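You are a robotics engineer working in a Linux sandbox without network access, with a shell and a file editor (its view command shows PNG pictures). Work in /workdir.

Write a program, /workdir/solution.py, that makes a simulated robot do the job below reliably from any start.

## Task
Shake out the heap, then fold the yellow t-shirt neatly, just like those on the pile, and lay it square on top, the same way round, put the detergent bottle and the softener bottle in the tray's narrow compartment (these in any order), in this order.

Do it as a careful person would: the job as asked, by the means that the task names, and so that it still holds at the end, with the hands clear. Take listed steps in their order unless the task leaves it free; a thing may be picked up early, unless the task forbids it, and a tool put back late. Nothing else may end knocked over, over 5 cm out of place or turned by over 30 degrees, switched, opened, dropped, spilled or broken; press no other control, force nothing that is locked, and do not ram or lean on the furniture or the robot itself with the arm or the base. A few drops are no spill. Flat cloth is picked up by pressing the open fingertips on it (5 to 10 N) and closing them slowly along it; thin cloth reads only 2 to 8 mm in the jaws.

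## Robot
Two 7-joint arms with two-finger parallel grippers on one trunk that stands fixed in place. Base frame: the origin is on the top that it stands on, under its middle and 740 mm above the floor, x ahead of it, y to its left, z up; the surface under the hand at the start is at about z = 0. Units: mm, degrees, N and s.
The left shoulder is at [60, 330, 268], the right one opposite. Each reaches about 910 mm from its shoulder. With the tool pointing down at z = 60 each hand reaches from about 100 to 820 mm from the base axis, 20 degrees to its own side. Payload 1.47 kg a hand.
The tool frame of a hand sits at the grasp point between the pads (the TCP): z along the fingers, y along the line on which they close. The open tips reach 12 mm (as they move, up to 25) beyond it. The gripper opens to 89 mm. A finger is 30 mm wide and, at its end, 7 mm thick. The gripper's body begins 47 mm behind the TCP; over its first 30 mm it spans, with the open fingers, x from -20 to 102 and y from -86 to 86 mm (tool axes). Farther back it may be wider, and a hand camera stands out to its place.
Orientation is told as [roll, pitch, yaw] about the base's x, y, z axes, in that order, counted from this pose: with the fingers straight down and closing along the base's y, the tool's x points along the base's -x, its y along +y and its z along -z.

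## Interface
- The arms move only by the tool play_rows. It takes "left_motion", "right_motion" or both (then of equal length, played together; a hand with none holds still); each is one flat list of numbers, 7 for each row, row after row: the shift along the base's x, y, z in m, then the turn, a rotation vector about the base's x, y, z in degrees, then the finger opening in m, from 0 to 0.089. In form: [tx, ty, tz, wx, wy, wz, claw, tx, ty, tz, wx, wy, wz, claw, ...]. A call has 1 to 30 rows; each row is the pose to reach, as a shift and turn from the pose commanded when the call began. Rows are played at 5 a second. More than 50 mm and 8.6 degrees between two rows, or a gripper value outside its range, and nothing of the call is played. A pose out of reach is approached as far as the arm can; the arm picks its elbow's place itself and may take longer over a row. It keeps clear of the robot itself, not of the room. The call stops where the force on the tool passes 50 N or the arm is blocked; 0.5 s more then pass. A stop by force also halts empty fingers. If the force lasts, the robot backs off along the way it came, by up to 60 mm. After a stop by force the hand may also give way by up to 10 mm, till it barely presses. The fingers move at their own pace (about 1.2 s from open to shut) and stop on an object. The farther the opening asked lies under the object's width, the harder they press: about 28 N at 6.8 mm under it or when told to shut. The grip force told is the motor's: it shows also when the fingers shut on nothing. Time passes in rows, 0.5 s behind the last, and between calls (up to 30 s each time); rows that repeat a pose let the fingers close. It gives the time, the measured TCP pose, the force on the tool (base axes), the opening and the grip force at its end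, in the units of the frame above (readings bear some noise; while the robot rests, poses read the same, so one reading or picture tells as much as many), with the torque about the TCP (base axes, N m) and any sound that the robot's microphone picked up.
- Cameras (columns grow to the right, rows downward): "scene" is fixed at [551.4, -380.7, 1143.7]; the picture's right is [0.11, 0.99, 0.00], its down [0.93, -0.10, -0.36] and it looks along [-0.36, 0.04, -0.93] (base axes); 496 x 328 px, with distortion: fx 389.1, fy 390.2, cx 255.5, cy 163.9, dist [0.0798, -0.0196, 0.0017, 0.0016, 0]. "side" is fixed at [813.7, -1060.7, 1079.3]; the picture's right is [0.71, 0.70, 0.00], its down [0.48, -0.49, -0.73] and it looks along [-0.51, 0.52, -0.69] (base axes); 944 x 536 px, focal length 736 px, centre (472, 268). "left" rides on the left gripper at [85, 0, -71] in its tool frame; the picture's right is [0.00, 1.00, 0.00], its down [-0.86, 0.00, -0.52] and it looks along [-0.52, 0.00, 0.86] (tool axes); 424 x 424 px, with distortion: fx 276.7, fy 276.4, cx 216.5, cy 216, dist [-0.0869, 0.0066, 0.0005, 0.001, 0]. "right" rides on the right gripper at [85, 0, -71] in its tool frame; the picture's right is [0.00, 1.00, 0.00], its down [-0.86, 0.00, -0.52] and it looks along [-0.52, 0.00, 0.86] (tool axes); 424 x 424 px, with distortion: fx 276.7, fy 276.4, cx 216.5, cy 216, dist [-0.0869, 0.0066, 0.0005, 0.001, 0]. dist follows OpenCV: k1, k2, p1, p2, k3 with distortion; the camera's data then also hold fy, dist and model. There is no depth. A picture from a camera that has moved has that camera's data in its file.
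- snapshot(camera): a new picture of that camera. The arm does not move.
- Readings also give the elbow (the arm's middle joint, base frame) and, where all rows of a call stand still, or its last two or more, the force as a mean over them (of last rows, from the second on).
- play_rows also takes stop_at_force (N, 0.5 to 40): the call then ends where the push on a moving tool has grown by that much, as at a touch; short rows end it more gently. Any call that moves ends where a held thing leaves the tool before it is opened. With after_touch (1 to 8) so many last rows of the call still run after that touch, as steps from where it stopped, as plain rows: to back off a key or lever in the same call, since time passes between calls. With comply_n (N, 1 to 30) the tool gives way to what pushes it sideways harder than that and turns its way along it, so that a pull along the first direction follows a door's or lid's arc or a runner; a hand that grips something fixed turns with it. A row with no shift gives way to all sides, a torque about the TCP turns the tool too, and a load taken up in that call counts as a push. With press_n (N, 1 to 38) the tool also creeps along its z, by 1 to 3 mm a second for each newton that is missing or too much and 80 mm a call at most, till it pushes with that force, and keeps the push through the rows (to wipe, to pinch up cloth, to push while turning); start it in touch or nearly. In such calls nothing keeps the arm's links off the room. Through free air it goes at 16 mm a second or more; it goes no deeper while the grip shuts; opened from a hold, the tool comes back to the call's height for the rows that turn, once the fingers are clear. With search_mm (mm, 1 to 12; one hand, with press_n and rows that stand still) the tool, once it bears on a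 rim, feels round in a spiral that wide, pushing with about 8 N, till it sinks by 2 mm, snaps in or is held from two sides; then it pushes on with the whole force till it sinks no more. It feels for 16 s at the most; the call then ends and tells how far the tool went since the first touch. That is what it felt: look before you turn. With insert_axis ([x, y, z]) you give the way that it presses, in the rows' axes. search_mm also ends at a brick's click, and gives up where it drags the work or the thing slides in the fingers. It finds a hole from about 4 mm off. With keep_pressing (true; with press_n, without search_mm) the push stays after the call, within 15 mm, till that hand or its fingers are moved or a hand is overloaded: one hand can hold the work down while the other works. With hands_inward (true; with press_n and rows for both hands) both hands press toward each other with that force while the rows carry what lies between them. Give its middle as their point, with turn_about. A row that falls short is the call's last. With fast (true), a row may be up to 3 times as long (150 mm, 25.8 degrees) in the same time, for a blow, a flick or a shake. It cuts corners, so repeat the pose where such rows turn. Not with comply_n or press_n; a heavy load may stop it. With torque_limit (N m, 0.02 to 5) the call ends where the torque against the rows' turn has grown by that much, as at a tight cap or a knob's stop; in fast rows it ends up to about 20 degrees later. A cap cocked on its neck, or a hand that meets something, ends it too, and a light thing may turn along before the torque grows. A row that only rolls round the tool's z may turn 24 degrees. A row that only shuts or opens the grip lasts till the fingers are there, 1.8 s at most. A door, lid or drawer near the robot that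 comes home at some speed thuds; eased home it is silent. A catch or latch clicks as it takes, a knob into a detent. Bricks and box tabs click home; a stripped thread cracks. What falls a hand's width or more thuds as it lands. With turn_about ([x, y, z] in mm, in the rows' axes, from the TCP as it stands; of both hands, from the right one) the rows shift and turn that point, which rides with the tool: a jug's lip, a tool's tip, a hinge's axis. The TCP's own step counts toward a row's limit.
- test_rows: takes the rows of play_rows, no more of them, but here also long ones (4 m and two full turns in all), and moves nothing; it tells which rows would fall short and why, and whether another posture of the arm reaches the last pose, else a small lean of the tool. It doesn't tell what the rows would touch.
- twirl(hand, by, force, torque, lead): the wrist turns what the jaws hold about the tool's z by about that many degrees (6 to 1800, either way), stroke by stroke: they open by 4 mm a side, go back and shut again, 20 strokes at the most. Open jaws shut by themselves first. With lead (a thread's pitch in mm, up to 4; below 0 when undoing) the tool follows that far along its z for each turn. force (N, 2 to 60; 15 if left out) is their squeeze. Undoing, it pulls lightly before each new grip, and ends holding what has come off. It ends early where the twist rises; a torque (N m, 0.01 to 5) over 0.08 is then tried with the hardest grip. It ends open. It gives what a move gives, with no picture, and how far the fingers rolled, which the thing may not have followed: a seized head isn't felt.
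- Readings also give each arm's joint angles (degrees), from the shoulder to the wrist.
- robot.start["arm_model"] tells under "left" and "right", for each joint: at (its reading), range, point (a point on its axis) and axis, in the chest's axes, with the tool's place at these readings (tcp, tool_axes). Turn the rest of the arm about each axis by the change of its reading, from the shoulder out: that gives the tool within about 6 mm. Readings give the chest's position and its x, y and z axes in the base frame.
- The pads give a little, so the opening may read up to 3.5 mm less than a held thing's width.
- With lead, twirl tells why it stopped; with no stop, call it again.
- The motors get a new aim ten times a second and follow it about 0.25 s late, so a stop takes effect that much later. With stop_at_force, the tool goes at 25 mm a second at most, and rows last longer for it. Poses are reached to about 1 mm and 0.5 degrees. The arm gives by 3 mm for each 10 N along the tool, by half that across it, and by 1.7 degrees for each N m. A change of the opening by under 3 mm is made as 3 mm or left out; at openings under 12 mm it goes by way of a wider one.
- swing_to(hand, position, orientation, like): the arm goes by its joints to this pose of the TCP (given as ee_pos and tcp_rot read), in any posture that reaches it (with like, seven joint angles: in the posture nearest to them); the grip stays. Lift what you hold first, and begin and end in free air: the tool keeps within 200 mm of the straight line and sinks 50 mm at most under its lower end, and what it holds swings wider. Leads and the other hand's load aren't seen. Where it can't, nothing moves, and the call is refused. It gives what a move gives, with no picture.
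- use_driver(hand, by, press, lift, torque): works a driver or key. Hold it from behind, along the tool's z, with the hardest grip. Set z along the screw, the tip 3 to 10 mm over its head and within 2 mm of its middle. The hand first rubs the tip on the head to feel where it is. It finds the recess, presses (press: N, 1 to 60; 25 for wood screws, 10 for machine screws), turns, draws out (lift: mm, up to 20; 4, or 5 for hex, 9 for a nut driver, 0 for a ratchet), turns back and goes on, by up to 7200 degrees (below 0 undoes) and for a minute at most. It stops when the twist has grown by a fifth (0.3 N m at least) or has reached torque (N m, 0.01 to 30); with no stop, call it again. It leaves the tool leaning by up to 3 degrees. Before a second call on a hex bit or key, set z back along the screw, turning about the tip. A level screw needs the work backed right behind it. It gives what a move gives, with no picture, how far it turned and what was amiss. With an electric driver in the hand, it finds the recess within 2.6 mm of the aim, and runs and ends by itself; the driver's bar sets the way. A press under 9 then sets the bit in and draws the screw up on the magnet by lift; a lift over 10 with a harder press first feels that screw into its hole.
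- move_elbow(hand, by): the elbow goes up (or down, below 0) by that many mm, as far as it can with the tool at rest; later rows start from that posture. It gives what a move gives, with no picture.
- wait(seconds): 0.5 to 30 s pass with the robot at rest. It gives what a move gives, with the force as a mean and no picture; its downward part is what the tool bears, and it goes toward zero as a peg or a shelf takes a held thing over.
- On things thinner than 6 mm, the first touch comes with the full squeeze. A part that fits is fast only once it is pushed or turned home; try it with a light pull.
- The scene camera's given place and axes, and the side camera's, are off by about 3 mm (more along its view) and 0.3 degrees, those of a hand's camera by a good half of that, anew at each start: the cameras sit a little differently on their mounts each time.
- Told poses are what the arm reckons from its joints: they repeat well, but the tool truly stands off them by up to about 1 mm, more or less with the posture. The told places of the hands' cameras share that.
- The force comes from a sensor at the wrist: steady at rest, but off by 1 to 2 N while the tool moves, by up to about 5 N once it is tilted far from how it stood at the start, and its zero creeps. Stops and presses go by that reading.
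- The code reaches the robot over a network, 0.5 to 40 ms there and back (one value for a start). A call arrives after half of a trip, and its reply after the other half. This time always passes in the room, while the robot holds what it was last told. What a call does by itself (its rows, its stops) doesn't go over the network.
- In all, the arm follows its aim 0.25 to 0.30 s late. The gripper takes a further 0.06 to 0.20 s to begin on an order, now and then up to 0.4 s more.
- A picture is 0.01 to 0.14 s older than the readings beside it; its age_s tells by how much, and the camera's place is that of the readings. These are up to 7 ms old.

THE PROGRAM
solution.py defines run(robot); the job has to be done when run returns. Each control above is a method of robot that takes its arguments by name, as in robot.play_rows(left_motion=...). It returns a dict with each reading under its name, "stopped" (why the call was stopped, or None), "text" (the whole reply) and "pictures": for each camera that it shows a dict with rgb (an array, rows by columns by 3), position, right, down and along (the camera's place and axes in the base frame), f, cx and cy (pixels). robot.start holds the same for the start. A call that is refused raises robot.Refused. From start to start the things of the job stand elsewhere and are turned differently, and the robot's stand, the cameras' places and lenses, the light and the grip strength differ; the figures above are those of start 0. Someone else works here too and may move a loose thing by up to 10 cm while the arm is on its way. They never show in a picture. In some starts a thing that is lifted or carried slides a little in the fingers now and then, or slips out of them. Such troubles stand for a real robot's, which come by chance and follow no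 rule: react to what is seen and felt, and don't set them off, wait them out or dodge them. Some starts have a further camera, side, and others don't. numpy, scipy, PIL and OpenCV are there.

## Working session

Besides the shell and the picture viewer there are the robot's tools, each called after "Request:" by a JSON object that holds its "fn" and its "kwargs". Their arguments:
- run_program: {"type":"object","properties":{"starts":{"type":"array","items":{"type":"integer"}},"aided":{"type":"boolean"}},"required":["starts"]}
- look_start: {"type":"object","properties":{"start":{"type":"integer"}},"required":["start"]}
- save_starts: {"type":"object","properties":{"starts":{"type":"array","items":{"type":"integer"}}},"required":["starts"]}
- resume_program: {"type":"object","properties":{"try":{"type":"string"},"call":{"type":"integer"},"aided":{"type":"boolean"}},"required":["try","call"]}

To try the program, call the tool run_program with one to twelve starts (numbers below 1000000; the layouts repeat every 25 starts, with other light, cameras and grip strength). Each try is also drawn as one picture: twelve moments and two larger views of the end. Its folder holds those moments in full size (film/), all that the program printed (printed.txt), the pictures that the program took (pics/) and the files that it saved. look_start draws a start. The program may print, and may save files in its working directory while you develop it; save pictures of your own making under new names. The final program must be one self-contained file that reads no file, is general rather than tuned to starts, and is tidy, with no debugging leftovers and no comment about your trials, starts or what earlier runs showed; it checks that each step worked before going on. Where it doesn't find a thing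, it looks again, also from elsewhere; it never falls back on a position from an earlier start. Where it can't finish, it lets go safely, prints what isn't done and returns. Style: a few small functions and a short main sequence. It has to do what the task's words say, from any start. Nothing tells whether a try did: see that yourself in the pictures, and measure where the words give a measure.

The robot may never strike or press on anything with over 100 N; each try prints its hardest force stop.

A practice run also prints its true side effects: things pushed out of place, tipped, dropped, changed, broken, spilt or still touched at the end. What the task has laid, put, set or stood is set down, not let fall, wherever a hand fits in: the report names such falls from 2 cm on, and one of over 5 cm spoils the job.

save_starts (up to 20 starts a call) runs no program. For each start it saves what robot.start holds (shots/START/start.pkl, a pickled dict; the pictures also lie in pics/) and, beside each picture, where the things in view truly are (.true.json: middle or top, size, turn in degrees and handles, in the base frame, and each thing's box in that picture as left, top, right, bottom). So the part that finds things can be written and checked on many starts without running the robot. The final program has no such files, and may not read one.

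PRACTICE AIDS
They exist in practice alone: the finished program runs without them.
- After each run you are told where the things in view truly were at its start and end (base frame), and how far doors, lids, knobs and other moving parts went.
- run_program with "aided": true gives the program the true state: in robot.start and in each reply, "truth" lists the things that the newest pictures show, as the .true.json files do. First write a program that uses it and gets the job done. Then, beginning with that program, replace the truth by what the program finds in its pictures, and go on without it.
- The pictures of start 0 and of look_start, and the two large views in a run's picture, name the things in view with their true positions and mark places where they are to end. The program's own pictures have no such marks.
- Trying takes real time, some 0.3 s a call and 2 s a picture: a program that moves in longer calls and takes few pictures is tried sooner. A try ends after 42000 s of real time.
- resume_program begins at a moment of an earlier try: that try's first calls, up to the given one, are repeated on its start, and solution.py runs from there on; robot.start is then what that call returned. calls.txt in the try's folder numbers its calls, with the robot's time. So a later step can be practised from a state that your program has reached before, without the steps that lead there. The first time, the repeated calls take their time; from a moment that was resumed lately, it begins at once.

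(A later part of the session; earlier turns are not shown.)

View /workdir/dev/v1.png

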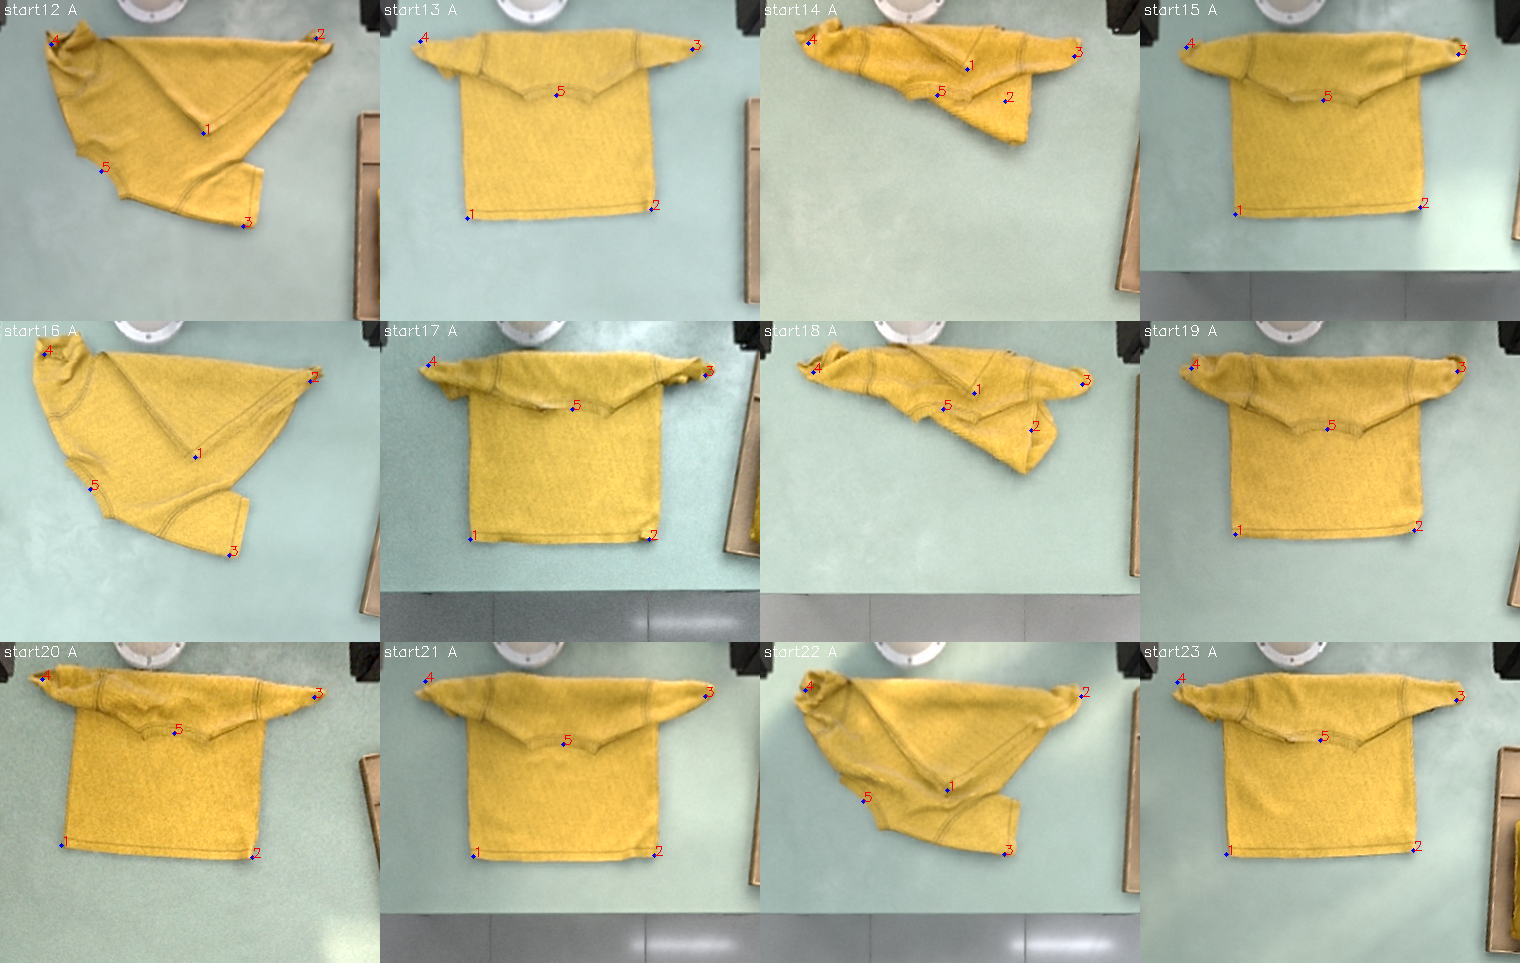

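View /workdir/dev/v.png

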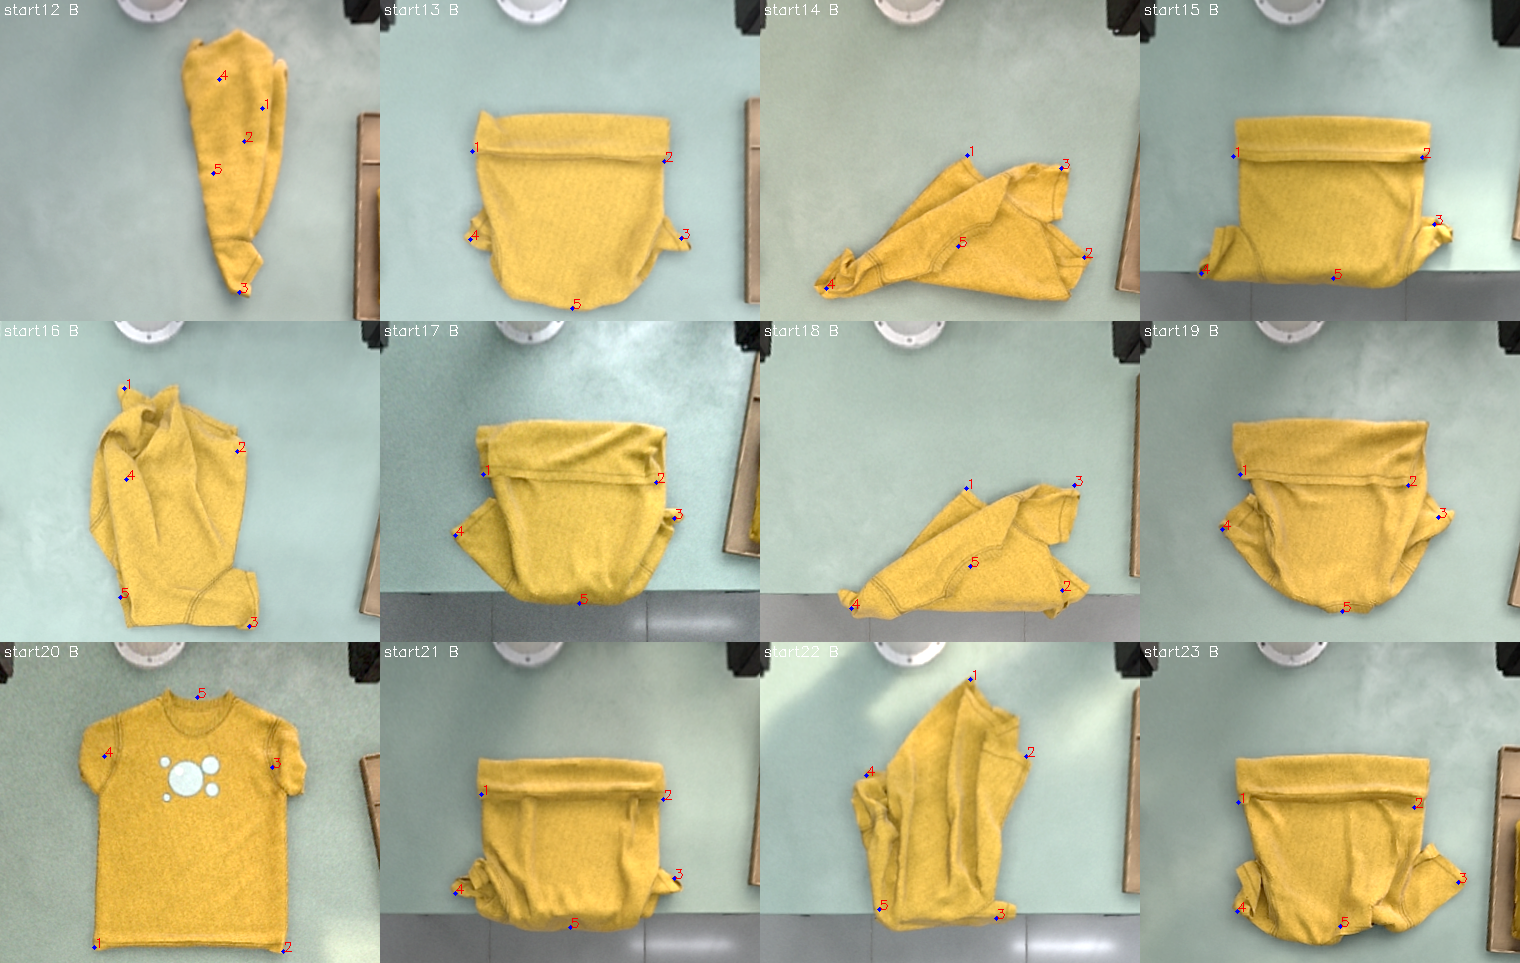

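```bash
cd /workdir; ls; ls dev runs; cat dev/lib1.py
```

```text
dev
pics
runs
shots
solution.py
start0
dev:
cam.py
e1.py
e2.py
e3.py
e4.py
fake.py
heap.py
kin.py
lib0.py
lib1.py
mont.py
ov.py
ov0.png
ov1.png
ov2.png
see1.py
top.py
v.png
v1.png

runs:
003_start8
004_start8
005_start1
005_start13
005_start3
005_start8
006_start0
006_start1
006_start10
006_start11
006_start2
006_start3
006_start4
006_start5
006_start6
006_start7
006_start8
006_start9
007_start12
007_start13
007_start14
007_start15
007_start16
007_start17
007_start18
007_start19
007_start20
007_start21
007_start22
007_start23
import numpy as np, cv2, pickle, time
from scipy.spatial.transform import Rotation as Rot
np.set_printoptions(precision=1, suppress=True, linewidth=200)
R0 = np.diag([-1.0, 1.0, -1.0])
CAM = np.array([85., 0, -71])
BASE = {'left': np.array([60, 330., 0]), 'right': np.array([60, -330., 0])}
HANDS = ('left', 'right')
def V(*a): return np.array(a, float)
def unit(v): return np.asarray(v, float) / (np.linalg.norm(v) + 1e-9)
def azim(v): return np.degrees(np.arctan2(v[1], v[0]))
def dirv(a): return V(np.cos(np.radians(a)), np.sin(np.radians(a)), 0)
def wrap(a): return (a + 180) % 360 - 180
def tip(w): return 12 + np.sqrt(55 ** 2 - (w / 2 - 9) ** 2) - 42
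def rpy(r=0, p=0, y=0): return Rot.from_euler('xyz', [r, p, y], degrees=True).as_matrix() @ R0
def tool(yaw, lean=(0, 0)):
    """lean: horizontal vector (deg) toward which the fingers point"""
    return Rot.from_rotvec([lean[1], -lean[0], 0], degrees=True).as_matrix() @ rpy(0, 0, yaw)
def untool(R):
    z = R[:, 2]; a = np.degrees(np.arccos(np.clip(-z[2], -1, 1))); lean = unit(z[:2]) * a
    Y = tool(0, lean) ; M = Rot.from_rotvec([lean[1], -lean[0], 0], degrees=True).as_matrix().T @ R
    return azim(-M[:, 0]), lean
def neutral(h, p, R=None):
    w = p if R is None else p - 247 * R[:, 2]
    return azim(w - BASE[h]) + 180
def jaw_yaw(h, p, closing, prefer=None):
    n = neutral(h, p) if prefer is None else prefer
    y = azim(closing) + 90
    return n + (y - n + 90) % 180 - 90
LOG = open('log.txt', 'w')
def log(*a): print(*a, file=LOG, flush=True)
class Bot:
    def __init__(s, robot):
        s.r = robot; s.last = dict(robot.start); s.t0 = time.time()
        s.w = {h: s.last[h + '_grip_width'] for h in HANDS}
        s.truth = robot.start.get('truth'); s.n = 0
        for h in s.w:
            if s.w[h] < 14: s.w[h] = 0
            if s.w[h] > 88: s.w[h] = 89
    def pos(s, h): return np.array(s.last[h + '_ee_pos'], float)
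    def rot(s, h): return rpy(*s.last[h + '_tcp_rot'])
    def force(s, h): return np.array(s.last[h + '_ft_force'], float)
    def took(s, rep):
        s.last.update(rep)
        if rep.get('stopped'): log('STOP', rep['stopped'])
        for l in rep['text'].split('\n'):
            if not l.startswith(('left', 'right', 'time', 'chest')): log('TEXT', l)
        return rep
    def show(s, tag=''):
        log('TIME', tag, s.last['time'], round(time.time() - s.t0))
        for h in HANDS:
            log('  ', h[0], s.last[h + '_ee_pos'], s.last[h + '_tcp_rot'], 'F', s.last[h + '_ft_force'], 'w', s.last[h + '_grip_width'], s.last[h + '_finger_force'], 'q', np.round(s.last[h + '_joint angles']).astype(int))
    def play(s, rows, **kw):
        n = max(len(v) for v in rows.values())
        for i in range(0, n, 30):
            args = {}
            for h, v in rows.items():
                v = v + [v[-1]] * (n - len(v))
                p0, Ra = s.pos(h), s.rot(h)
                flat = []
                for p, R, w in v[i:i + 30]:
                    flat += list((p - p0) / 1000) + list(Rot.from_matrix(R @ Ra.T).as_rotvec(degrees=True)) + [min(w, 89) / 1000]
                    s.w[h] = w
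                args[h + '_motion'] = [float(x) for x in flat]
            rep = s.took(s.r.play_rows(**args, **kw))
            if rep.get('stopped'): break
        return rep
    def path(s, ways, step=45, turn=8, hold=0):
        def state(h, p, R):
            yaw, lean = untool(R); n = neutral(h, p, R)
            return np.r_[p, n + wrap(yaw - n), lean]
        cur = {h: (s.pos(h), s.rot(h), s.w[h]) for h in ways}
        rows = {h: [] for h in ways}
        for k in range(max(len(v) for v in ways.values())):
            seg = {}; n = 1
            for h, v in ways.items():
                p, R, w = v[min(k, len(v) - 1)]
                p = cur[h][0] if p is None else np.array(p, float)
                R = cur[h][1] if R is None else R
                w = cur[h][2] if w is None else w
                a, b = state(h, *cur[h][:2]), state(h, p, R)
                da = neutral(h, p, R) - neutral(h, *cur[h][:2]); b[3] -= da - wrap(da)
                seg[h] = a, b; cur[h] = (p, R, w)
                n = max(n, int(np.ceil(np.linalg.norm((b - a)[:3]) / step)), int(np.ceil(np.linalg.norm((b - a)[3:]) / turn)))
            while True:
                new = {h: [a + (b - a) * i / n for i in range(n + 1)] for h, (a, b) in seg.items()}
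                new = {h: [(x[:3], tool(x[3], x[4:]), cur[h][2]) for x in v] for h, v in new.items()}
                worst = max(np.degrees(Rot.from_matrix(u[1] @ w[1].T).magnitude()) for v in new.values() for u, w in zip(v, v[1:]))
                if worst <= turn + 1e-6: break
                n += 1
            for h in ways: rows[h] += new[h][1:]
        for h in ways: rows[h] += [rows[h][-1]] * hold
        return rows
    def go(s, step=None, turn=None, hold=0, left=None, right=None, **kw):
        ways = {h: v for h, v in (('left', left), ('right', right)) if v}
        step = step or 45; turn = turn or 8
        if step > 48 or turn > 8.3: kw['fast'] = True
        return s.play(s.path(ways, step, turn, hold), **kw)
    def snap(s, cam, name=None):
        rep = s.r.snapshot(camera=cam)
        pic = rep['pictures'][cam]
        if 'truth' in rep:
            for t in rep['truth']:
                if t['name'] == 'yellow t-shirt':
                    s.shirt = t
                    log('TRUTH', name, np.array(t['own_corners'] + [t['neck']]).astype(int).tolist(), t['lies_open'], t['top_z'])
        if name:
            pickle.dump((pic, rep.get('truth')), open(name + '.pkl', 'wb'))
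        return pic
    def view(s, eye, az, down, w=None):
        R = rpy(0, down - 59, az)
        return (np.array(eye, float) - R @ CAM, R, w)
    def pinch(s, hands, ws=(0,), n=7, pre=1):
        s.play({h: [(s.pos(h), s.rot(h), w) for w in [s.w[h]] * pre + list(ws)] for h in hands}, press_n=n)
def truth(robot, name):
    return [t for t in robot.start['truth'] if t['name'] == name][0]
STARTS = {(-52,-624):0,(-12,-678):1,(-25,-558):2,(37,-564):3,(72,-638):4,(66,-649):5,(44,-648):6,(91,-563):7,(52,-559):8,(-62,-656):9,(-60,-575):10,(-34,-647):11,(67,-582):12,(64,-555):13,(50,-668):14,(-14,-550):15,(104,-542):16,(-13,-577):17,(-50,-646):18,(48,-555):19,(121,-663):20,(1,-673):21,(-52,-649):22,(39,-615):23,(145,-657):24}
def which(robot):
    c = truth(robot, 'yellow t-shirt')['centre']
    return STARTS[min(STARTS, key=lambda k: np.hypot(k[0] - c[0], k[1] - c[1]))]
def lean_for(h, p):
    rad = (np.array(p, float) - BASE[h])[:2]; r = np.linalg.norm(rad)
    for a in sorted(range(-50, 80, 2), key=abs):
        s, c = np.sin(np.radians(a)), np.cos(np.radians(a))
        w = V(r - 247 * s - 76 * c, p[2] + 247 * c - 76 * s - 268); d = np.linalg.norm(w)
        if not 185 < d < 628: continue
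        elbow = 298 * np.cos(np.arctan2(w[1], w[0]) + np.arccos((298 ** 2 + d * d - 351 ** 2) / (596 * d)))
        if elbow * max(abs(rad[0]) / r, 0.6) > -85: return unit(rad) * a
    return unit(rad) * (70 if r > 400 else -40)
def at(h, p, yaw=None, w=None):
    p = np.array(p, float)
    return (p, tool(neutral(h, p) if yaw is None else yaw, lean_for(h, p)), w)
```

```bash
cd /workdir; cat dev/see1.py dev/e4.py; cat dev/top.py dev/cam.py dev/mont.py
```

```text
from scipy import ndimage as ndi
X0, Y0, RES, NX, NY = -260.0, -860.0, 2.0, 490, 660
GX, GY = np.meshgrid(X0 + RES * np.arange(NX), Y0 + RES * np.arange(NY), indexing='ij')
def cam_axes(p): return np.array([p['right'], p['down'], p['along']], float)
def project(p, P):
    c = (np.asarray(P, float) - np.array(p['position'])) @ cam_axes(p).T
    z = np.where(c[..., 2] > 1, c[..., 2], np.nan); x = c[..., 0] / z; y = c[..., 1] / z
    k1, k2, p1, p2, k3 = p.get('dist', np.zeros(5)); r2 = x * x + y * y
    r2 = np.where(r2 < 2.2, r2, np.nan); g = 1 + r2 * (k1 + r2 * (k2 + r2 * k3))
    u = p['f'] * (x * g + 2 * p1 * x * y + p2 * (r2 + 2 * x * x)) + p['cx']
    v = p.get('fy', p['f']) * (y * g + p1 * (r2 + 2 * y * y) + 2 * p2 * x * y) + p['cy']
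    return np.nan_to_num(np.stack([u, v], -1), nan=-99.0)
def top_view(pic, z=3.0):
    uv = project(pic, np.stack([GX, GY, np.full_like(GX, z)], -1)).astype(np.float32)
    rgb = cv2.remap(pic['rgb'], uv[..., 0], uv[..., 1], cv2.INTER_LINEAR).astype(np.float32)
    h, w = pic['rgb'].shape[:2]
    seen = (uv[..., 0] > 1) & (uv[..., 0] < w - 2) & (uv[..., 1] > 1) & (uv[..., 1] < h - 2)
    return rgb, seen
def yellow(rgb):
    r, g, b = rgb[..., 0], rgb[..., 1], rgb[..., 2]
    return (b + 2 < 0.29 * (r + g)) & (g > 0.58 * r) & (r > g)
def blob(pic, z=3.0, region=None):
    rgb, seen = top_view(pic, z)
    m = yellow(cv2.GaussianBlur(rgb, (0, 0), 0.7)) & seen
    if region is not None: m &= region
    m = ndi.binary_opening(m, iterations=1)
    lab, n = ndi.label(m)
    if n == 0: return m
    return ndi.binary_fill_holes(lab == 1 + np.argmax(np.bincount(lab.ravel())[1:]))
def points(m): return np.stack([GX[m], GY[m], 0 * GX[m]], -1)
def extreme(P, d):
    s = P @ d
    return P[s > s.max() - 2.5].mean(0)
def inward(P, p, r=35):
    return unit(P[np.linalg.norm(P - p, axis=1) < r].mean(0) - p)
WORK = GY < -5
def overview(b, name):
    b.go(step=100, turn=22, left=[at('left', [380, 190, 330], 160, 89)], right=[at('right', b.pos('right') * V(0, 1, 0) + V(400, 0, 280), None, 89), ([480, -280, 490], rpy(0, 4, 180), 89)])
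    return b.snap('right', name)
def grab(b, targets, w0=36, n=7):
    poses = {}
    for h, (p, d) in targets.items():
        yaw = jaw_yaw(h, p, d)
        poses[h] = at(h, p + V(0, 0, tip(w0) + 2), yaw, w0)
    b.go(step=100, turn=22, **{h: [at(h, q[0] + V(0, 0, 90), untool(q[1])[0], w0)] for h, q in poses.items()})
    for h, (p, R, w) in poses.items():
        q = targets[h][0] - R[:, 2] * tip(w0)
        low = abs(R[2, 1]) * (w0 / 2 + 7) + abs(R[2, 0]) * 15
        poses[h] = (q + V(0, 0, 3 + low), R, w0)
    b.go(**{h: [q] for h, q in poses.items()})
    b.pinch(list(targets), n=n); b.show('pinched')
def let_go(b, hands, up=100):
    b.go(**{h: [(None, None, 30), at(h, b.pos(h) + V(0, 0, up), untool(b.rot(h))[0], 40)] for h in hands})
def stretch(b, m, e, span, Y, limit=1.5, most=7):
    for i in range(most):
        b.go(step=70, turn=12, left=[at('left', m + e * span / 2, Y['left'], 0)], right=[at('right', m - e * span / 2, Y['right'], 0)])
        f = (b.force('right') - b.force('left')) @ e / 2
        log('span', span, round(f, 1))
        if f > limit: break
        span += 30 if f < 0.7 else 16
    return np.linalg.norm(b.pos('left') - b.pos('right'))
def pair(b, ms, es, span, Y, **kw):
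    b.go(left=[at('left', m + e * span / 2, y, 0) for m, e, y in zip(ms, es, Y['left'])], right=[at('right', m - e * span / 2, y, 0) for m, e, y in zip(ms, es, Y['right'])], **kw)
def run(robot):
    b = Bot(robot); k = which(robot)
    sh = truth(robot, 'yellow t-shirt')
    c = np.array(sh['centre']); c[2] = 0
    hyaw = [150, 180, 210][k % 3]
    log('variant', hyaw)
    b.go(step=100, turn=22, right=[b.view([c[0] + 60, c[1] - 110, 350], 120, 70)], left=[([400, 130, 400], tool(150), 89), b.view([380, 150, 480], 270, 40)])
    P = points(blob(b.snap('right', 'heap'), region=WORK & (GX < 260)))
    t = extreme(P, dirv(-65)); d = inward(P, t, 20)
    log('tip', t, d, sh['own_corners'][3])
    grab(b, {'right': (t + d * 7, d if k % 2 else np.cross(d, [0, 0, 1]))}, w0=30)
    b.snap('right', 'pinched')
    b.go(step=80, turn=12, right=[(t + V(60, 0, 300), None, 0), at('right', [300, -580, 600], 150, 0), at('right', [400, -330, 650], hyaw, 0)]); b.show('lifted')
    P = b.pos('right'); R = b.rot('right')
    b.play({'right': [(P + V(0, 0, dz), R, 0) for dz in (-90, 0, -90, 0)]}, fast=True); b.show('shaken')
    b.snap('left', 'hang')
    b.go(step=70, turn=12, right=[at('right', q, hyaw + 20, 0) for q in ([360, -90, 590], [360, -90, 500], [360, -260, 260], [360, -540, 90])], left=[b.view([300, 250, 500], 270, 50), b.view([350, -130, 420], 110, 105)][:1]); b.show('dragged')
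    b.go(step=100, turn=22, left=[b.view([350, -130, 420], 110, 100)])
    P = points(blob(b.snap('left', 'drag'), region=WORK))
    t = extreme(P, dirv(90)); d = inward(P, t, 25); log('tip2', t, d)
    grab(b, {'left': (t + d * 18, d if (k // 2) % 2 else np.cross(d, [0, 0, 1]))})
    Y = {h: untool(b.rot(h))[0] for h in HANDS}; e = V(0, 1, 0)
    span = stretch(b, V(430, -270, 420), e, 430, Y); b.show('stretched')
    b.snap('side', 'two_side')
    Y2 = {h: [Y[h]] * 4 for h in HANDS}
    pair(b, [V(x, -280, z) for x, z in [(490, 420), (490, 340), (370, 170), (170, 35)]], [e] * 4, span - 10, Y2, step=70, turn=12); b.show('laid')
    let_go(b, HANDS)
    P = points(blob(overview(b, 'A'), region=WORK))
    hl, hr = extreme(P, dirv(35)), extreme(P, dirv(-35)); log('hem', hl, hr, np.linalg.norm(hl - hr))
    e = unit(hl - hr); u = V(e[1], -e[0], 0)
    mode = (k // 4) % 3
    if mode == 0: T = {'left': (hl - 20 * e - 14 * u, u), 'right': (hr + 20 * e - 14 * u, u)}
    if mode == 1: T = {'left': (hl - 14 * e - 20 * u, e), 'right': (hr + 14 * e - 20 * u, e)}
    if mode == 2: T = {'left': (hl - 45 * e - 14 * u, u), 'right': (hr + 45 * e - 14 * u, u)}
    grab(b, T); span = np.linalg.norm(T['left'][0] - T['right'][0]) + 5
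    Y = {h: untool(b.rot(h))[0] + 90 - azim(e) for h in HANDS}; e = V(0, 1, 0)
    Y2 = {h: [Y[h]] * 9 for h in HANDS}
    pair(b, [V(400, -260, 250), V(420, -250, 520)], [e] * 9, span, Y2, step=70, turn=12); b.show('hem up')
    P = {h: b.pos(h) for h in HANDS}
    b.play({h: [(P[h] + V(0, 0, dz), b.rot(h), 0) for dz in (-70, 0, -70, 0)] for h in HANDS}, fast=True); b.show('shaken2')
    b.snap('side', 'hem_side')
    if k % 2: way = [(520, 490), (520, 420), (420, 280), (260, 120), (330, 60)]
    else: way = [(240, 490), (240, 420), (340, 250), (570, 40)]
    pair(b, [V(x, -260, z) for x, z in way], [e] * 9, span, Y2, step=60, turn=12); b.show('laid2')
    let_go(b, HANDS)
    overview(b, 'B'); b.snap('side', 'B_side'); b.show('end')
import sys
from cam import *
from mont import mont
def top(f,box=(80,620,-580,60),res=1.3,z=0,marks=True):
    try: p,tr=L(f)
    except Exception: return np.zeros((int((box[1]-box[0])/res),int((box[3]-box[2])/res),3),np.uint8)
    im=ortho(p,*box,z=z,res=res)[:,:,::-1].copy()
    im=np.clip(255*(im/np.percentile(im,99.5))**0.8,0,255).astype(np.uint8)
    for t in (tr or []) if marks else []:
        if t['name']=='yellow t-shirt':
            for i,q in enumerate(t['own_corners']+[t['neck']]):
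                q=onplane(p,[np.nan_to_num(project(p,q))],z)[0]
                u=(int((q[1]-box[2])/res),int((q[0]-box[0])/res)); cv2.circle(im,u,2,(255,0,0),-1); cv2.putText(im,str(i+1),u,0,0.45,(0,0,255),1)
    cv2.putText(im,f.split('/')[-2][4:]+' '+f.split('/')[-1][:-4],(3,14),0,0.5,(255,255,255),1)
    return im
if __name__=='__main__':
    run,names,starts,cols,size=sys.argv[1:6]
    box=tuple(map(float,sys.argv[6].split(','))) if len(sys.argv)>6 else (80,620,-580,60)
    res=max(box[1]-box[0],box[3]-box[2])/int(size)
    mont([top(f'/workdir/runs/{run}_start{s}/{n}.pkl',box,res) for s in starts.split(',') for n in names.split(',')],int(cols),int(size))
import numpy as np, cv2, pickle, json
def axes(p): return np.array([p['right'],p['down'],p['along']],float)
def project(p,P):
    P=np.asarray(P,float); c=(P-np.array(p['position']))@axes(p).T
    z=np.where(c[...,2]>1,c[...,2],np.nan); x=c[...,0]/z; y=c[...,1]/z
    k1,k2,p1,p2,k3=p.get('dist',np.zeros(5)); r2=x*x+y*y
    r2=np.where(r2<2.2,r2,np.nan)
    g=1+r2*(k1+r2*(k2+r2*k3))
    return np.stack([p['f']*(x*g+2*p1*x*y+p2*(r2+2*x*x))+p['cx'], p.get('fy',p['f'])*(y*g+p1*(r2+2*y*y)+2*p2*x*y)+p['cy']],-1)
def rays(p,uv):
    K=np.array([[p['f'],0,p['cx']],[0,p.get('fy',p['f']),p['cy']],[0,0,1]])
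    n=cv2.undistortPoints(np.asarray(uv,float).reshape(-1,1,2),K,np.array(p.get('dist',np.zeros(5)),float)).reshape(-1,2)
    d=np.c_[n,np.ones(len(n))]@axes(p); return d/np.linalg.norm(d,axis=1)[:,None]
def onplane(p,uv,z=0):
    d=rays(p,uv); o=np.array(p['position']); return o+d*((z-o[2])/d[:,2])[:,None]
def ortho(p,x0,x1,y0,y1,z=0,res=1.):
    X,Y=np.meshgrid(np.arange(x0,x1,res),np.arange(y0,y1,res),indexing='ij')
    uv=np.nan_to_num(project(p,np.stack([X,Y,np.full_like(X,z,dtype=float)],-1)),nan=-99).astype(np.float32)
    return cv2.remap(p['rgb'],uv[...,0],uv[...,1],cv2.INTER_CUBIC)
def tri(ps,uvs):
    A=np.zeros((3,3));b=np.zeros(3)
    for p,uv in zip(ps,uvs):
        d=rays(p,[uv])[0]; M=np.eye(3)-np.outer(d,d); A+=M; b+=M@np.array(p['position'])
    return np.linalg.solve(A,b)
def start(s): return pickle.load(open(f'/workdir/shots/{s}/start.pkl','rb'))
def things(s):
    import glob
    th={}
    for f in glob.glob(f'/workdir/shots/{s}/pics/*.true.json'):
        for t in json.load(open(f))['things']:
            if t['name'] not in th or t.get('centre',[0,0,0])[2]>th[t['name']].get('centre',[0,0,0])[2]: th[t['name']]=t
    return th
def L(f): return pickle.load(open(f,'rb'))
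import sys,cv2,numpy as np,pickle
def load(f):
    if f.endswith('.pkl'):
        p=pickle.load(open(f,'rb')); p=p[0] if isinstance(p,tuple) else p
        return p['rgb'][:,:,::-1].copy()
    return cv2.imread(f)
def mont(files,cols,size,out='/workdir/dev/v.png',label=True):
    ims=[]
    for f in files:
        crop=None
        if isinstance(f,str):
            name=f
            if '@' in f: f,c=f.split('@'); crop=list(map(int,c.split(',')))
            try: im=load(f)
            except Exception: im=None
            if im is None: im=np.zeros((10,10,3),np.uint8)
        else: im=f; name=''
        if crop: im=im[crop[1]:crop[3],crop[0]:crop[2]]
        s=size/max(im.shape[:2]); im=cv2.resize(im,None,fx=s,fy=s,interpolation=cv2.INTER_CUBIC if s>1 else cv2.INTER_AREA)
        if label: cv2.putText(im,name.replace('runs/','').replace('pics/','').split('@')[0][-30:],(3,12),0,0.4,(255,255,255),1)
        ims.append(im)
    rows=[]
    for i in range(0,len(ims),cols):
        r=ims[i:i+cols]; H=max(a.shape[0] for a in r)
        r=np.hstack([np.pad(a,((0,H-a.shape[0]),(0,0),(0,0))) for a in r]); rows.append(r)
    W=max(r.shape[1] for r in rows)
    cv2.imwrite(out,np.vstack([np.pad(r,((0,0),(0,W-r.shape[1]),(0,0))) for r in rows]))
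if __name__=='__main__': mont(sys.argv[3:],int(sys.argv[1]),int(sys.argv[2]))
```

```bash
cd /workdir; cat dev/fake.py dev/kin.py
```

```text
"""Kinematics-only stand-in for the robot: checks row limits, reach and elbow clearance."""
import sys, os, pickle, json, numpy as np
sys.path.insert(0,'/workdir/dev')
import kin, cam
from scipy.spatial.transform import Rotation as Rot
class Refused(Exception): pass
class Fake:
    Refused=Refused
    def __init__(s,k,shirt=None):
        s.start=cam.start(k); s.start['truth']=list(cam.things(k).values()); s.t=0; s.n=0
        s.q={h:np.array(s.start[h+'_joint angles']) for h in ('left','right')}
        s.w={h:89. for h in s.q}; s.pose={h:kin.fk(h,s.q[h])[:2] for h in s.q}; s.shirt=shirt
    def read(s):
        d={'time':round(s.t,1),'stopped':None,'text':'time','pictures':{}}
        for h in s.q:
            p,R=s.pose[h]
            d.update({h+'_ee_pos':p.round(1).tolist(),h+'_tcp_rot':Rot.from_matrix(R@kin.R0.T).as_euler('xyz',degrees=True).round(1).tolist(),h+'_ft_force':[0,0,0],h+'_grip_width':max(s.w[h],5),h+'_finger_force':0,h+'_joint angles':s.q[h].round(1).tolist()})
        return d
    def snapshot(s,camera):
        d=s.read(); d['pictures']={camera:s.start['pictures'][camera]}; d['truth']=s.start['truth']
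        if s.shirt: d['truth']=[dict(t,**s.shirt) if t['name']=='yellow t-shirt' else t for t in d['truth']]
        return d
    def wait(s,seconds): s.t+=seconds; return s.read()
    def play_rows(s,left_motion=None,right_motion=None,fast=False,**kw):
        s.n+=1; k=3 if fast else 1; W={}
        for h,m in (('left',left_motion),('right',right_motion)):
            if m is None: continue
            m=np.array(m).reshape(-1,7); p0,R0=s.pose[h]; pp,RR=p0,R0; msg={}
            assert len(m)<=30
            for i,r in enumerate(m):
                p=p0+r[:3]*1000; R=Rot.from_rotvec(r[3:6],degrees=True).as_matrix()@R0
                a=np.degrees(Rot.from_matrix(R@RR.T).magnitude())
                if np.linalg.norm(p-pp)>50*k or a>8.6*k: msg['row']=(i,np.linalg.norm(p-pp),a)
                s.q[h],e,ea,P=kin.ik(h,p,R,s.q[h],it=12); pp,RR=p,R; s.w[h]=r[6]*1000
                if e>4 or ea>2: msg['short']=(i,p.round(),round(e),round(ea),s.q[h].round())
                if P[3][0]<-60 or s.q[h][1]<-42: msg['elbow']=(i,p.round(),P[3].round(),s.q[h].round())
                if abs(s.q[h][6])>165 or s.q[h][3]>176: msg['limit']=(i,p.round(),s.q[h].round())
            s.pose[h]=(pp,RR); n=len(m)
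            for a,b in msg.items(): print('call',s.n,h,a,*b)
        s.t+=n*.2+.5+(1.5 if 'press_n' in kw else 0)
        return s.read()
if __name__=='__main__':
    os.makedirs('/tmp/f',exist_ok=True); os.chdir('/tmp/f'); np.set_printoptions(suppress=True,linewidth=200)
    g={}; exec(open('/workdir/solution.py').read(),g)
    sh=json.loads(os.environ.get('SHIRT','null'))
    PICS=json.loads(os.environ.get('PICS','{}'))
    old=g['Bot'].snap
    def snap(s,c,name=None):
        p=old(s,c,name)
        return cam.L('/workdir/runs/'+PICS[name].replace('#',str(k))+'.pkl')[0] if name in PICS else p
    g['Bot'].snap=snap
    for k in map(int,sys.argv[1:]):
        f=Fake(k,sh); print('start',k); g['run'](f); print('  time',round(f.t),'calls',f.n)
import pickle, numpy as np
from scipy.spatial.transform import Rotation as Rot
_d=pickle.load(open('/workdir/shots/0/start.pkl','rb'))
M=_d['arm_model']; CH=np.array([0,0,268.])
R0=np.diag([-1.,1,-1])
def rpy(r=0,p=0,y=0): return Rot.from_euler('xyz',[r,p,y],degrees=True).as_matrix()@R0
def rod(a,t):
    K=np.array([[0,-a[2],a[1]],[a[2],0,-a[0]],[-a[1],a[0],0]]); return np.eye(3)+np.sin(t)*K+(1-np.cos(t))*K@K
def fk(h,q):
    m=M[h]; R=np.eye(3); t=np.zeros(3); P=[];A=[]
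    for i in range(7):
        a=np.array(m['axis'][i]); a/=np.linalg.norm(a); p=np.array(m['point'][i])
        P.append(R@p+t+CH); A.append(R@a)
        Ri=rod(a,np.radians(q[i]-m['at'][i])); t=t+R@(p-Ri@p); R=R@Ri
    return R@np.array(m['tcp'])+t+CH, R@np.array(m['tool_axes']).T, np.array(P), np.array(A)
def ik(h,p,R,q0,it=60):
    q=np.array(q0,float); lo,hi=np.array(M[h]['range']).T
    for _ in range(it):
        pp,RR,P,A=fk(h,q)
        e=np.r_[(p-pp)/300,Rot.from_matrix(R@RR.T).as_rotvec()]
        J=np.vstack([np.cross(A,pp-P).T/300,A.T])
        Ji=J.T@np.linalg.inv(J@J.T+1e-4*np.eye(6))
        n=np.zeros(7); n[2]=-0.05*np.radians(q[2])
        dq=Ji@e+(np.eye(7)-Ji@J)@n
        dq*=min(1,0.2/np.abs(dq).max())
        q=np.clip(q+np.degrees(dq),lo,hi)
    pp,RR,P,A=fk(h,q)
    return q,np.linalg.norm(pp-p),np.degrees(Rot.from_matrix(R@RR.T).magnitude()),P
BASE={'left':np.array([60,330.]),'right':np.array([60,-330.])}
def solve(h,p,R):
    p=np.array(p,float); w=p-247*R[:,2]; az=np.degrees(np.arctan2(*(w[:2]-BASE[h])[::-1]))
    best=None
    for q7 in (0,120,-120):
        r=ik(h,p,R,[az*(-1 if h=='left' else 1),0,0,90,0,60,q7])
        if best is None or r[1]+r[2]<best[1]+best[2]-0.5: best=r
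    return best
def show(h,p,R):
    q,e,a,P=solve(h,p,R); print(h,np.round(p),'q',q.round(),'err',round(e),round(a),'elbow',P[3].round(),'wrist',P[5].round())
if __name__=='__main__':
    np.set_printoptions(suppress=True,linewidth=200)
    show('right',[350,-300,680],rpy(0,60,180))
    show('right',[380,-200,700],rpy(0,70,200))
    show('right',[380,-200,720],rpy(0,90,200))
    show('right',[350,-250,650],rpy(0,30,200))
    show('right',[350,-250,620],rpy(0,0,200))
    show('left',[350,-100,100],rpy(0,90,120))
    show('left',[300,100,350],rpy(0,100,100))
    show('left',[300,-450,20],rpy(0,35,107))
    show('left',[500,-400,20],rpy(0,45,120))
    show('right',[170,-330,20],rpy(0,-35,180))
    show('right',[200,-200,20],rpy(0,-10,225))
```

```bash
cd /workdir; grep -v "TEXT stops so far\|hardest press" runs/007_start14/log.txt | head -70; cat runs/007_start14/calls.txt | head -60
```

```text
variant 210
TRUTH heap [[129, -660, 1], [57, -671, 1], [-3, -570, 1], [108, -742, 1], [-35, -647, 5]] 0.21 111.0
tip [ 122.8 -762.4    0. ] [-0.5  0.9  0. ] [108.0, -742.0, 1.0]
TIME pinched 11.6 183
   l [380.0, 46.5, 440.4] [-0.1, -19.0, -90.0] F [-0.1, -0.1, 0.0] w 88.8 0.0 q [  9 -18  18 103  22  85 117]
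   r [119.7, -757.4, 26.7] [0.2, 0.1, 117.7] F [-1.1, -0.2, 6.4] w 3.6 6.4 q [-42  19 -38 136  23  30 -36]
TRUTH pinched [[129, -660, 1], [57, -671, 1], [-3, -570, 1], [113, -744, 5], [-35, -648, 5]] 0.2 111.0
TIME lifted 15.3 301
   l [380.0, 46.4, 440.4] [-0.1, -19.0, -90.0] F [0.1, -0.2, -0.1] w 88.8 0.0 q [  9 -18  18 103  22  85 117]
   r [399.4, -327.9, 647.3] [9.1, 15.1, -148.6] F [-0.1, 0.0, -0.4] w 2.7 4.7 q [  3 -10  -2  56  -1 116 -30]
TIME shaken 17.2 348
   l [379.9, 46.3, 440.4] [-0.1, -18.9, -90.0] F [-0.4, 0.0, -0.2] w 88.8 0.0 q [  9 -18  18 103  22  85 117]
   r [399.6, -329.0, 648.4] [9.1, 15.3, -148.7] F [-0.1, 0.0, -0.5] w 2.7 4.0 q [  3 -10  -2  56  -1 116 -30]
TRUTH hang [[449, -340, 306], [332, -350, 138], [398, -355, 153], [398, -336, 618], [415, -406, 376]] 0.12 637.0
TIME dragged 21.8 485
   l [300.7, 155.1, 443.0] [0.0, -8.9, -90.0] F [-0.1, -0.2, 0.0] w 88.8 0.0 q [ 10 -35  11 113  15  98 112]
   r [361.3, -539.1, 88.3] [-0.1, -0.1, -129.8] F [0.0, 0.1, -0.1] w 2.7 3.8 q [ -5  -6 -31 149  -5  37 -81]
TRUTH drag [[420, -265, 2], [272, -132, 2], [356, -125, 2], [354, -549, 58], [365, -343, 6]] 0.37 77.0
tip2 [ 351.  -117.5    0. ] [-0. -1.  0.]
TIME pinched 33.1 848
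   l [351.8, -137.4, 28.4] [0.4, -0.1, 179.2] F [0.1, -0.1, 6.8] w 4.4 7.8 q [ 55  31   3 110  -2  39  59]
   r [361.1, -539.3, 89.2] [-0.1, -0.1, -129.8] F [0.0, 0.1, -0.2] w 2.7 4.3 q [ -5  -6 -30 149  -5  37 -81]
span 430 0.8
span 446 1.5
span 462 2.4
TIME stretched 37.3 964
   l [430.2, -39.5, 419.8] [0.2, 0.3, 179.5] F [0.0, -2.3, -0.3] w 4.4 8.2 q [44 13  2 69  0 98 45]
   r [430.0, -500.6, 420.2] [0.4, 0.3, -129.9] F [0.1, 2.6, -0.3] w 3.1 5.9 q [ -1 -12 -20  98  -4  94 -71]
TRUTH two_side [[463, -218, 342], [344, -143, 209], [440, -40, 394], [425, -504, 388], [432, -268, 311]] 0.23 411.0
TIME laid 40.1 1049
   l [170.2, -53.6, 36.0] [0.1, 0.1, 179.2] F [0.3, -1.6, 0.0] w 4.4 7.5 q [ 58   9  15 144  -5  28  77]
   r [169.9, -504.9, 35.5] [-11.4, 3.5, -130.4] F [0.1, 1.1, 0.1] w 2.7 4.8 q [-23 -22 -42 170 -24  42 -91]
STOP stopped in row 4 (right hand): the arm was blocked (forearm on something outside); the commanded pose is now the measured one
TEXT the right forearm leant on something, up to 83 N
TEXT stopped in row 4 (right hand): the arm was blocked (forearm on something outside); the commanded pose is now the measured one
TRUTH A [[212, -232, 23], [251, -167, 1], [180, -53, 7], [156, -496, 4], [252, -281, 20]] 0.35 42.0
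hem [ 320.8 -138.5    0. ] [ 176.5 -495.7    0. ] 385.19617116188704
TIME pinched 55.2 1541
   l [302.2, -153.9, 30.5] [-0.3, 0.1, 67.9] F [0.3, 0.2, 7.1] w 6.3 7.1 q [ 64  30  -1 112   1  38 -49]
   r [173.6, -475.5, 28.2] [17.7, -9.6, 66.6] F [-0.7, 1.3, 8.2] w 4.8 6.8 q [-53 -13   1 168   0  45  60]
TIME hem up 57.7 1612
   l [417.9, -72.0, 516.7] [-9.3, 10.2, 89.3] F [-0.4, -0.5, -0.4] w 6.1 4.7 q [ 52  12  -5  57   1  97 -42]
   r [420.0, -425.5, 517.8] [-0.2, -0.1, 90.1] F [-0.1, 0.3, -0.3] w 4.4 5.0 q [-34  -9  16  77   3 112  72]
TIME shaken2 60.0 1668
   l [416.4, -72.6, 515.0] [-9.3, 10.1, 89.3] F [0.0, -0.2, -0.5] w 6.1 5.1 q [ 57  12 -10  58   2  97 -43]
   r [419.8, -425.4, 516.9] [-0.2, -0.1, 90.1] F [-0.2, 0.1, -0.2] w 4.4 5.1 q [-36 -10  18  78   3 112  72]
TRUTH hem_side [[420, -223, 250], [395, -53, 420], [406, -78, 277], [419, -454, 494], [393, -236, 421]] 0.19 508.0
TIME laid2 63.8 1768
   l [570.2, -86.1, 40.4] [0.0, 0.1, 90.0] F [-0.3, -0.2, 0.7] w 6.1 4.6 q [ 45  50  -8  75   8  56 -55]
   r [570.2, -434.7, 40.4] [0.3, -0.1, 90.1] F [0.0, 0.4, 0.2] w 4.4 4.6 q [-28  27  18 116 -12  39  87]
TRUTH B [[346, -232, 12], [515, -38, 12], [368, -77, 12], [566, -464, 11], [496, -247, 12]] 0.46 36.0
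TRUTH B_side [[346, -232, 12], [515, -38, 12], [368, -77, 12], [566, -464, 11], [496, -247, 12]] 0.46 36.0
TIME end 68.7 1816
   l [380.5, 189.5, 331.3] [0.0, -0.1, 159.8] F [-0.3, -0.1, 0.0] w 88.8 0.2 q [ 45 -26 -16 124  -7  82  11]
   r [480.4, -280.6, 490.0] [0.2, 3.9, 180.0] F [-0.1, 0.3, 0.0] w 88.8 0.1 q [-24  -7  27  80   3 102   4]
1 3.3 s play_rows
2 3.3 s snapshot
3 4.9 s play_rows
4 5.8 s play_rows
5 11.6 s play_rows
6 11.6 s snapshot
7 15.3 s play_rows
8 17.2 s play_rows
9 17.2 s snapshot
10 21.8 s play_rows
11 24.2 s play_rows
12 24.2 s snapshot
13 26.4 s play_rows
14 27.3 s play_rows
15 33.1 s play_rows
16 35.6 s play_rows
17 36.4 s play_rows
18 37.3 s play_rows
19 37.4 s snapshot
20 40.1 s play_rows
21 43.0 s play_rows
22 45.9 s play_rows
23 45.9 s snapshot
24 48.5 s play_rows
25 49.5 s play_rows
26 55.2 s play_rows
27 57.7 s play_rows
28 60.0 s play_rows
29 60.0 s snapshot
30 63.8 s play_rows
31 65.9 s play_rows
32 68.7 s play_rows
33 68.7 s snapshot
34 68.7 s snapshot
```

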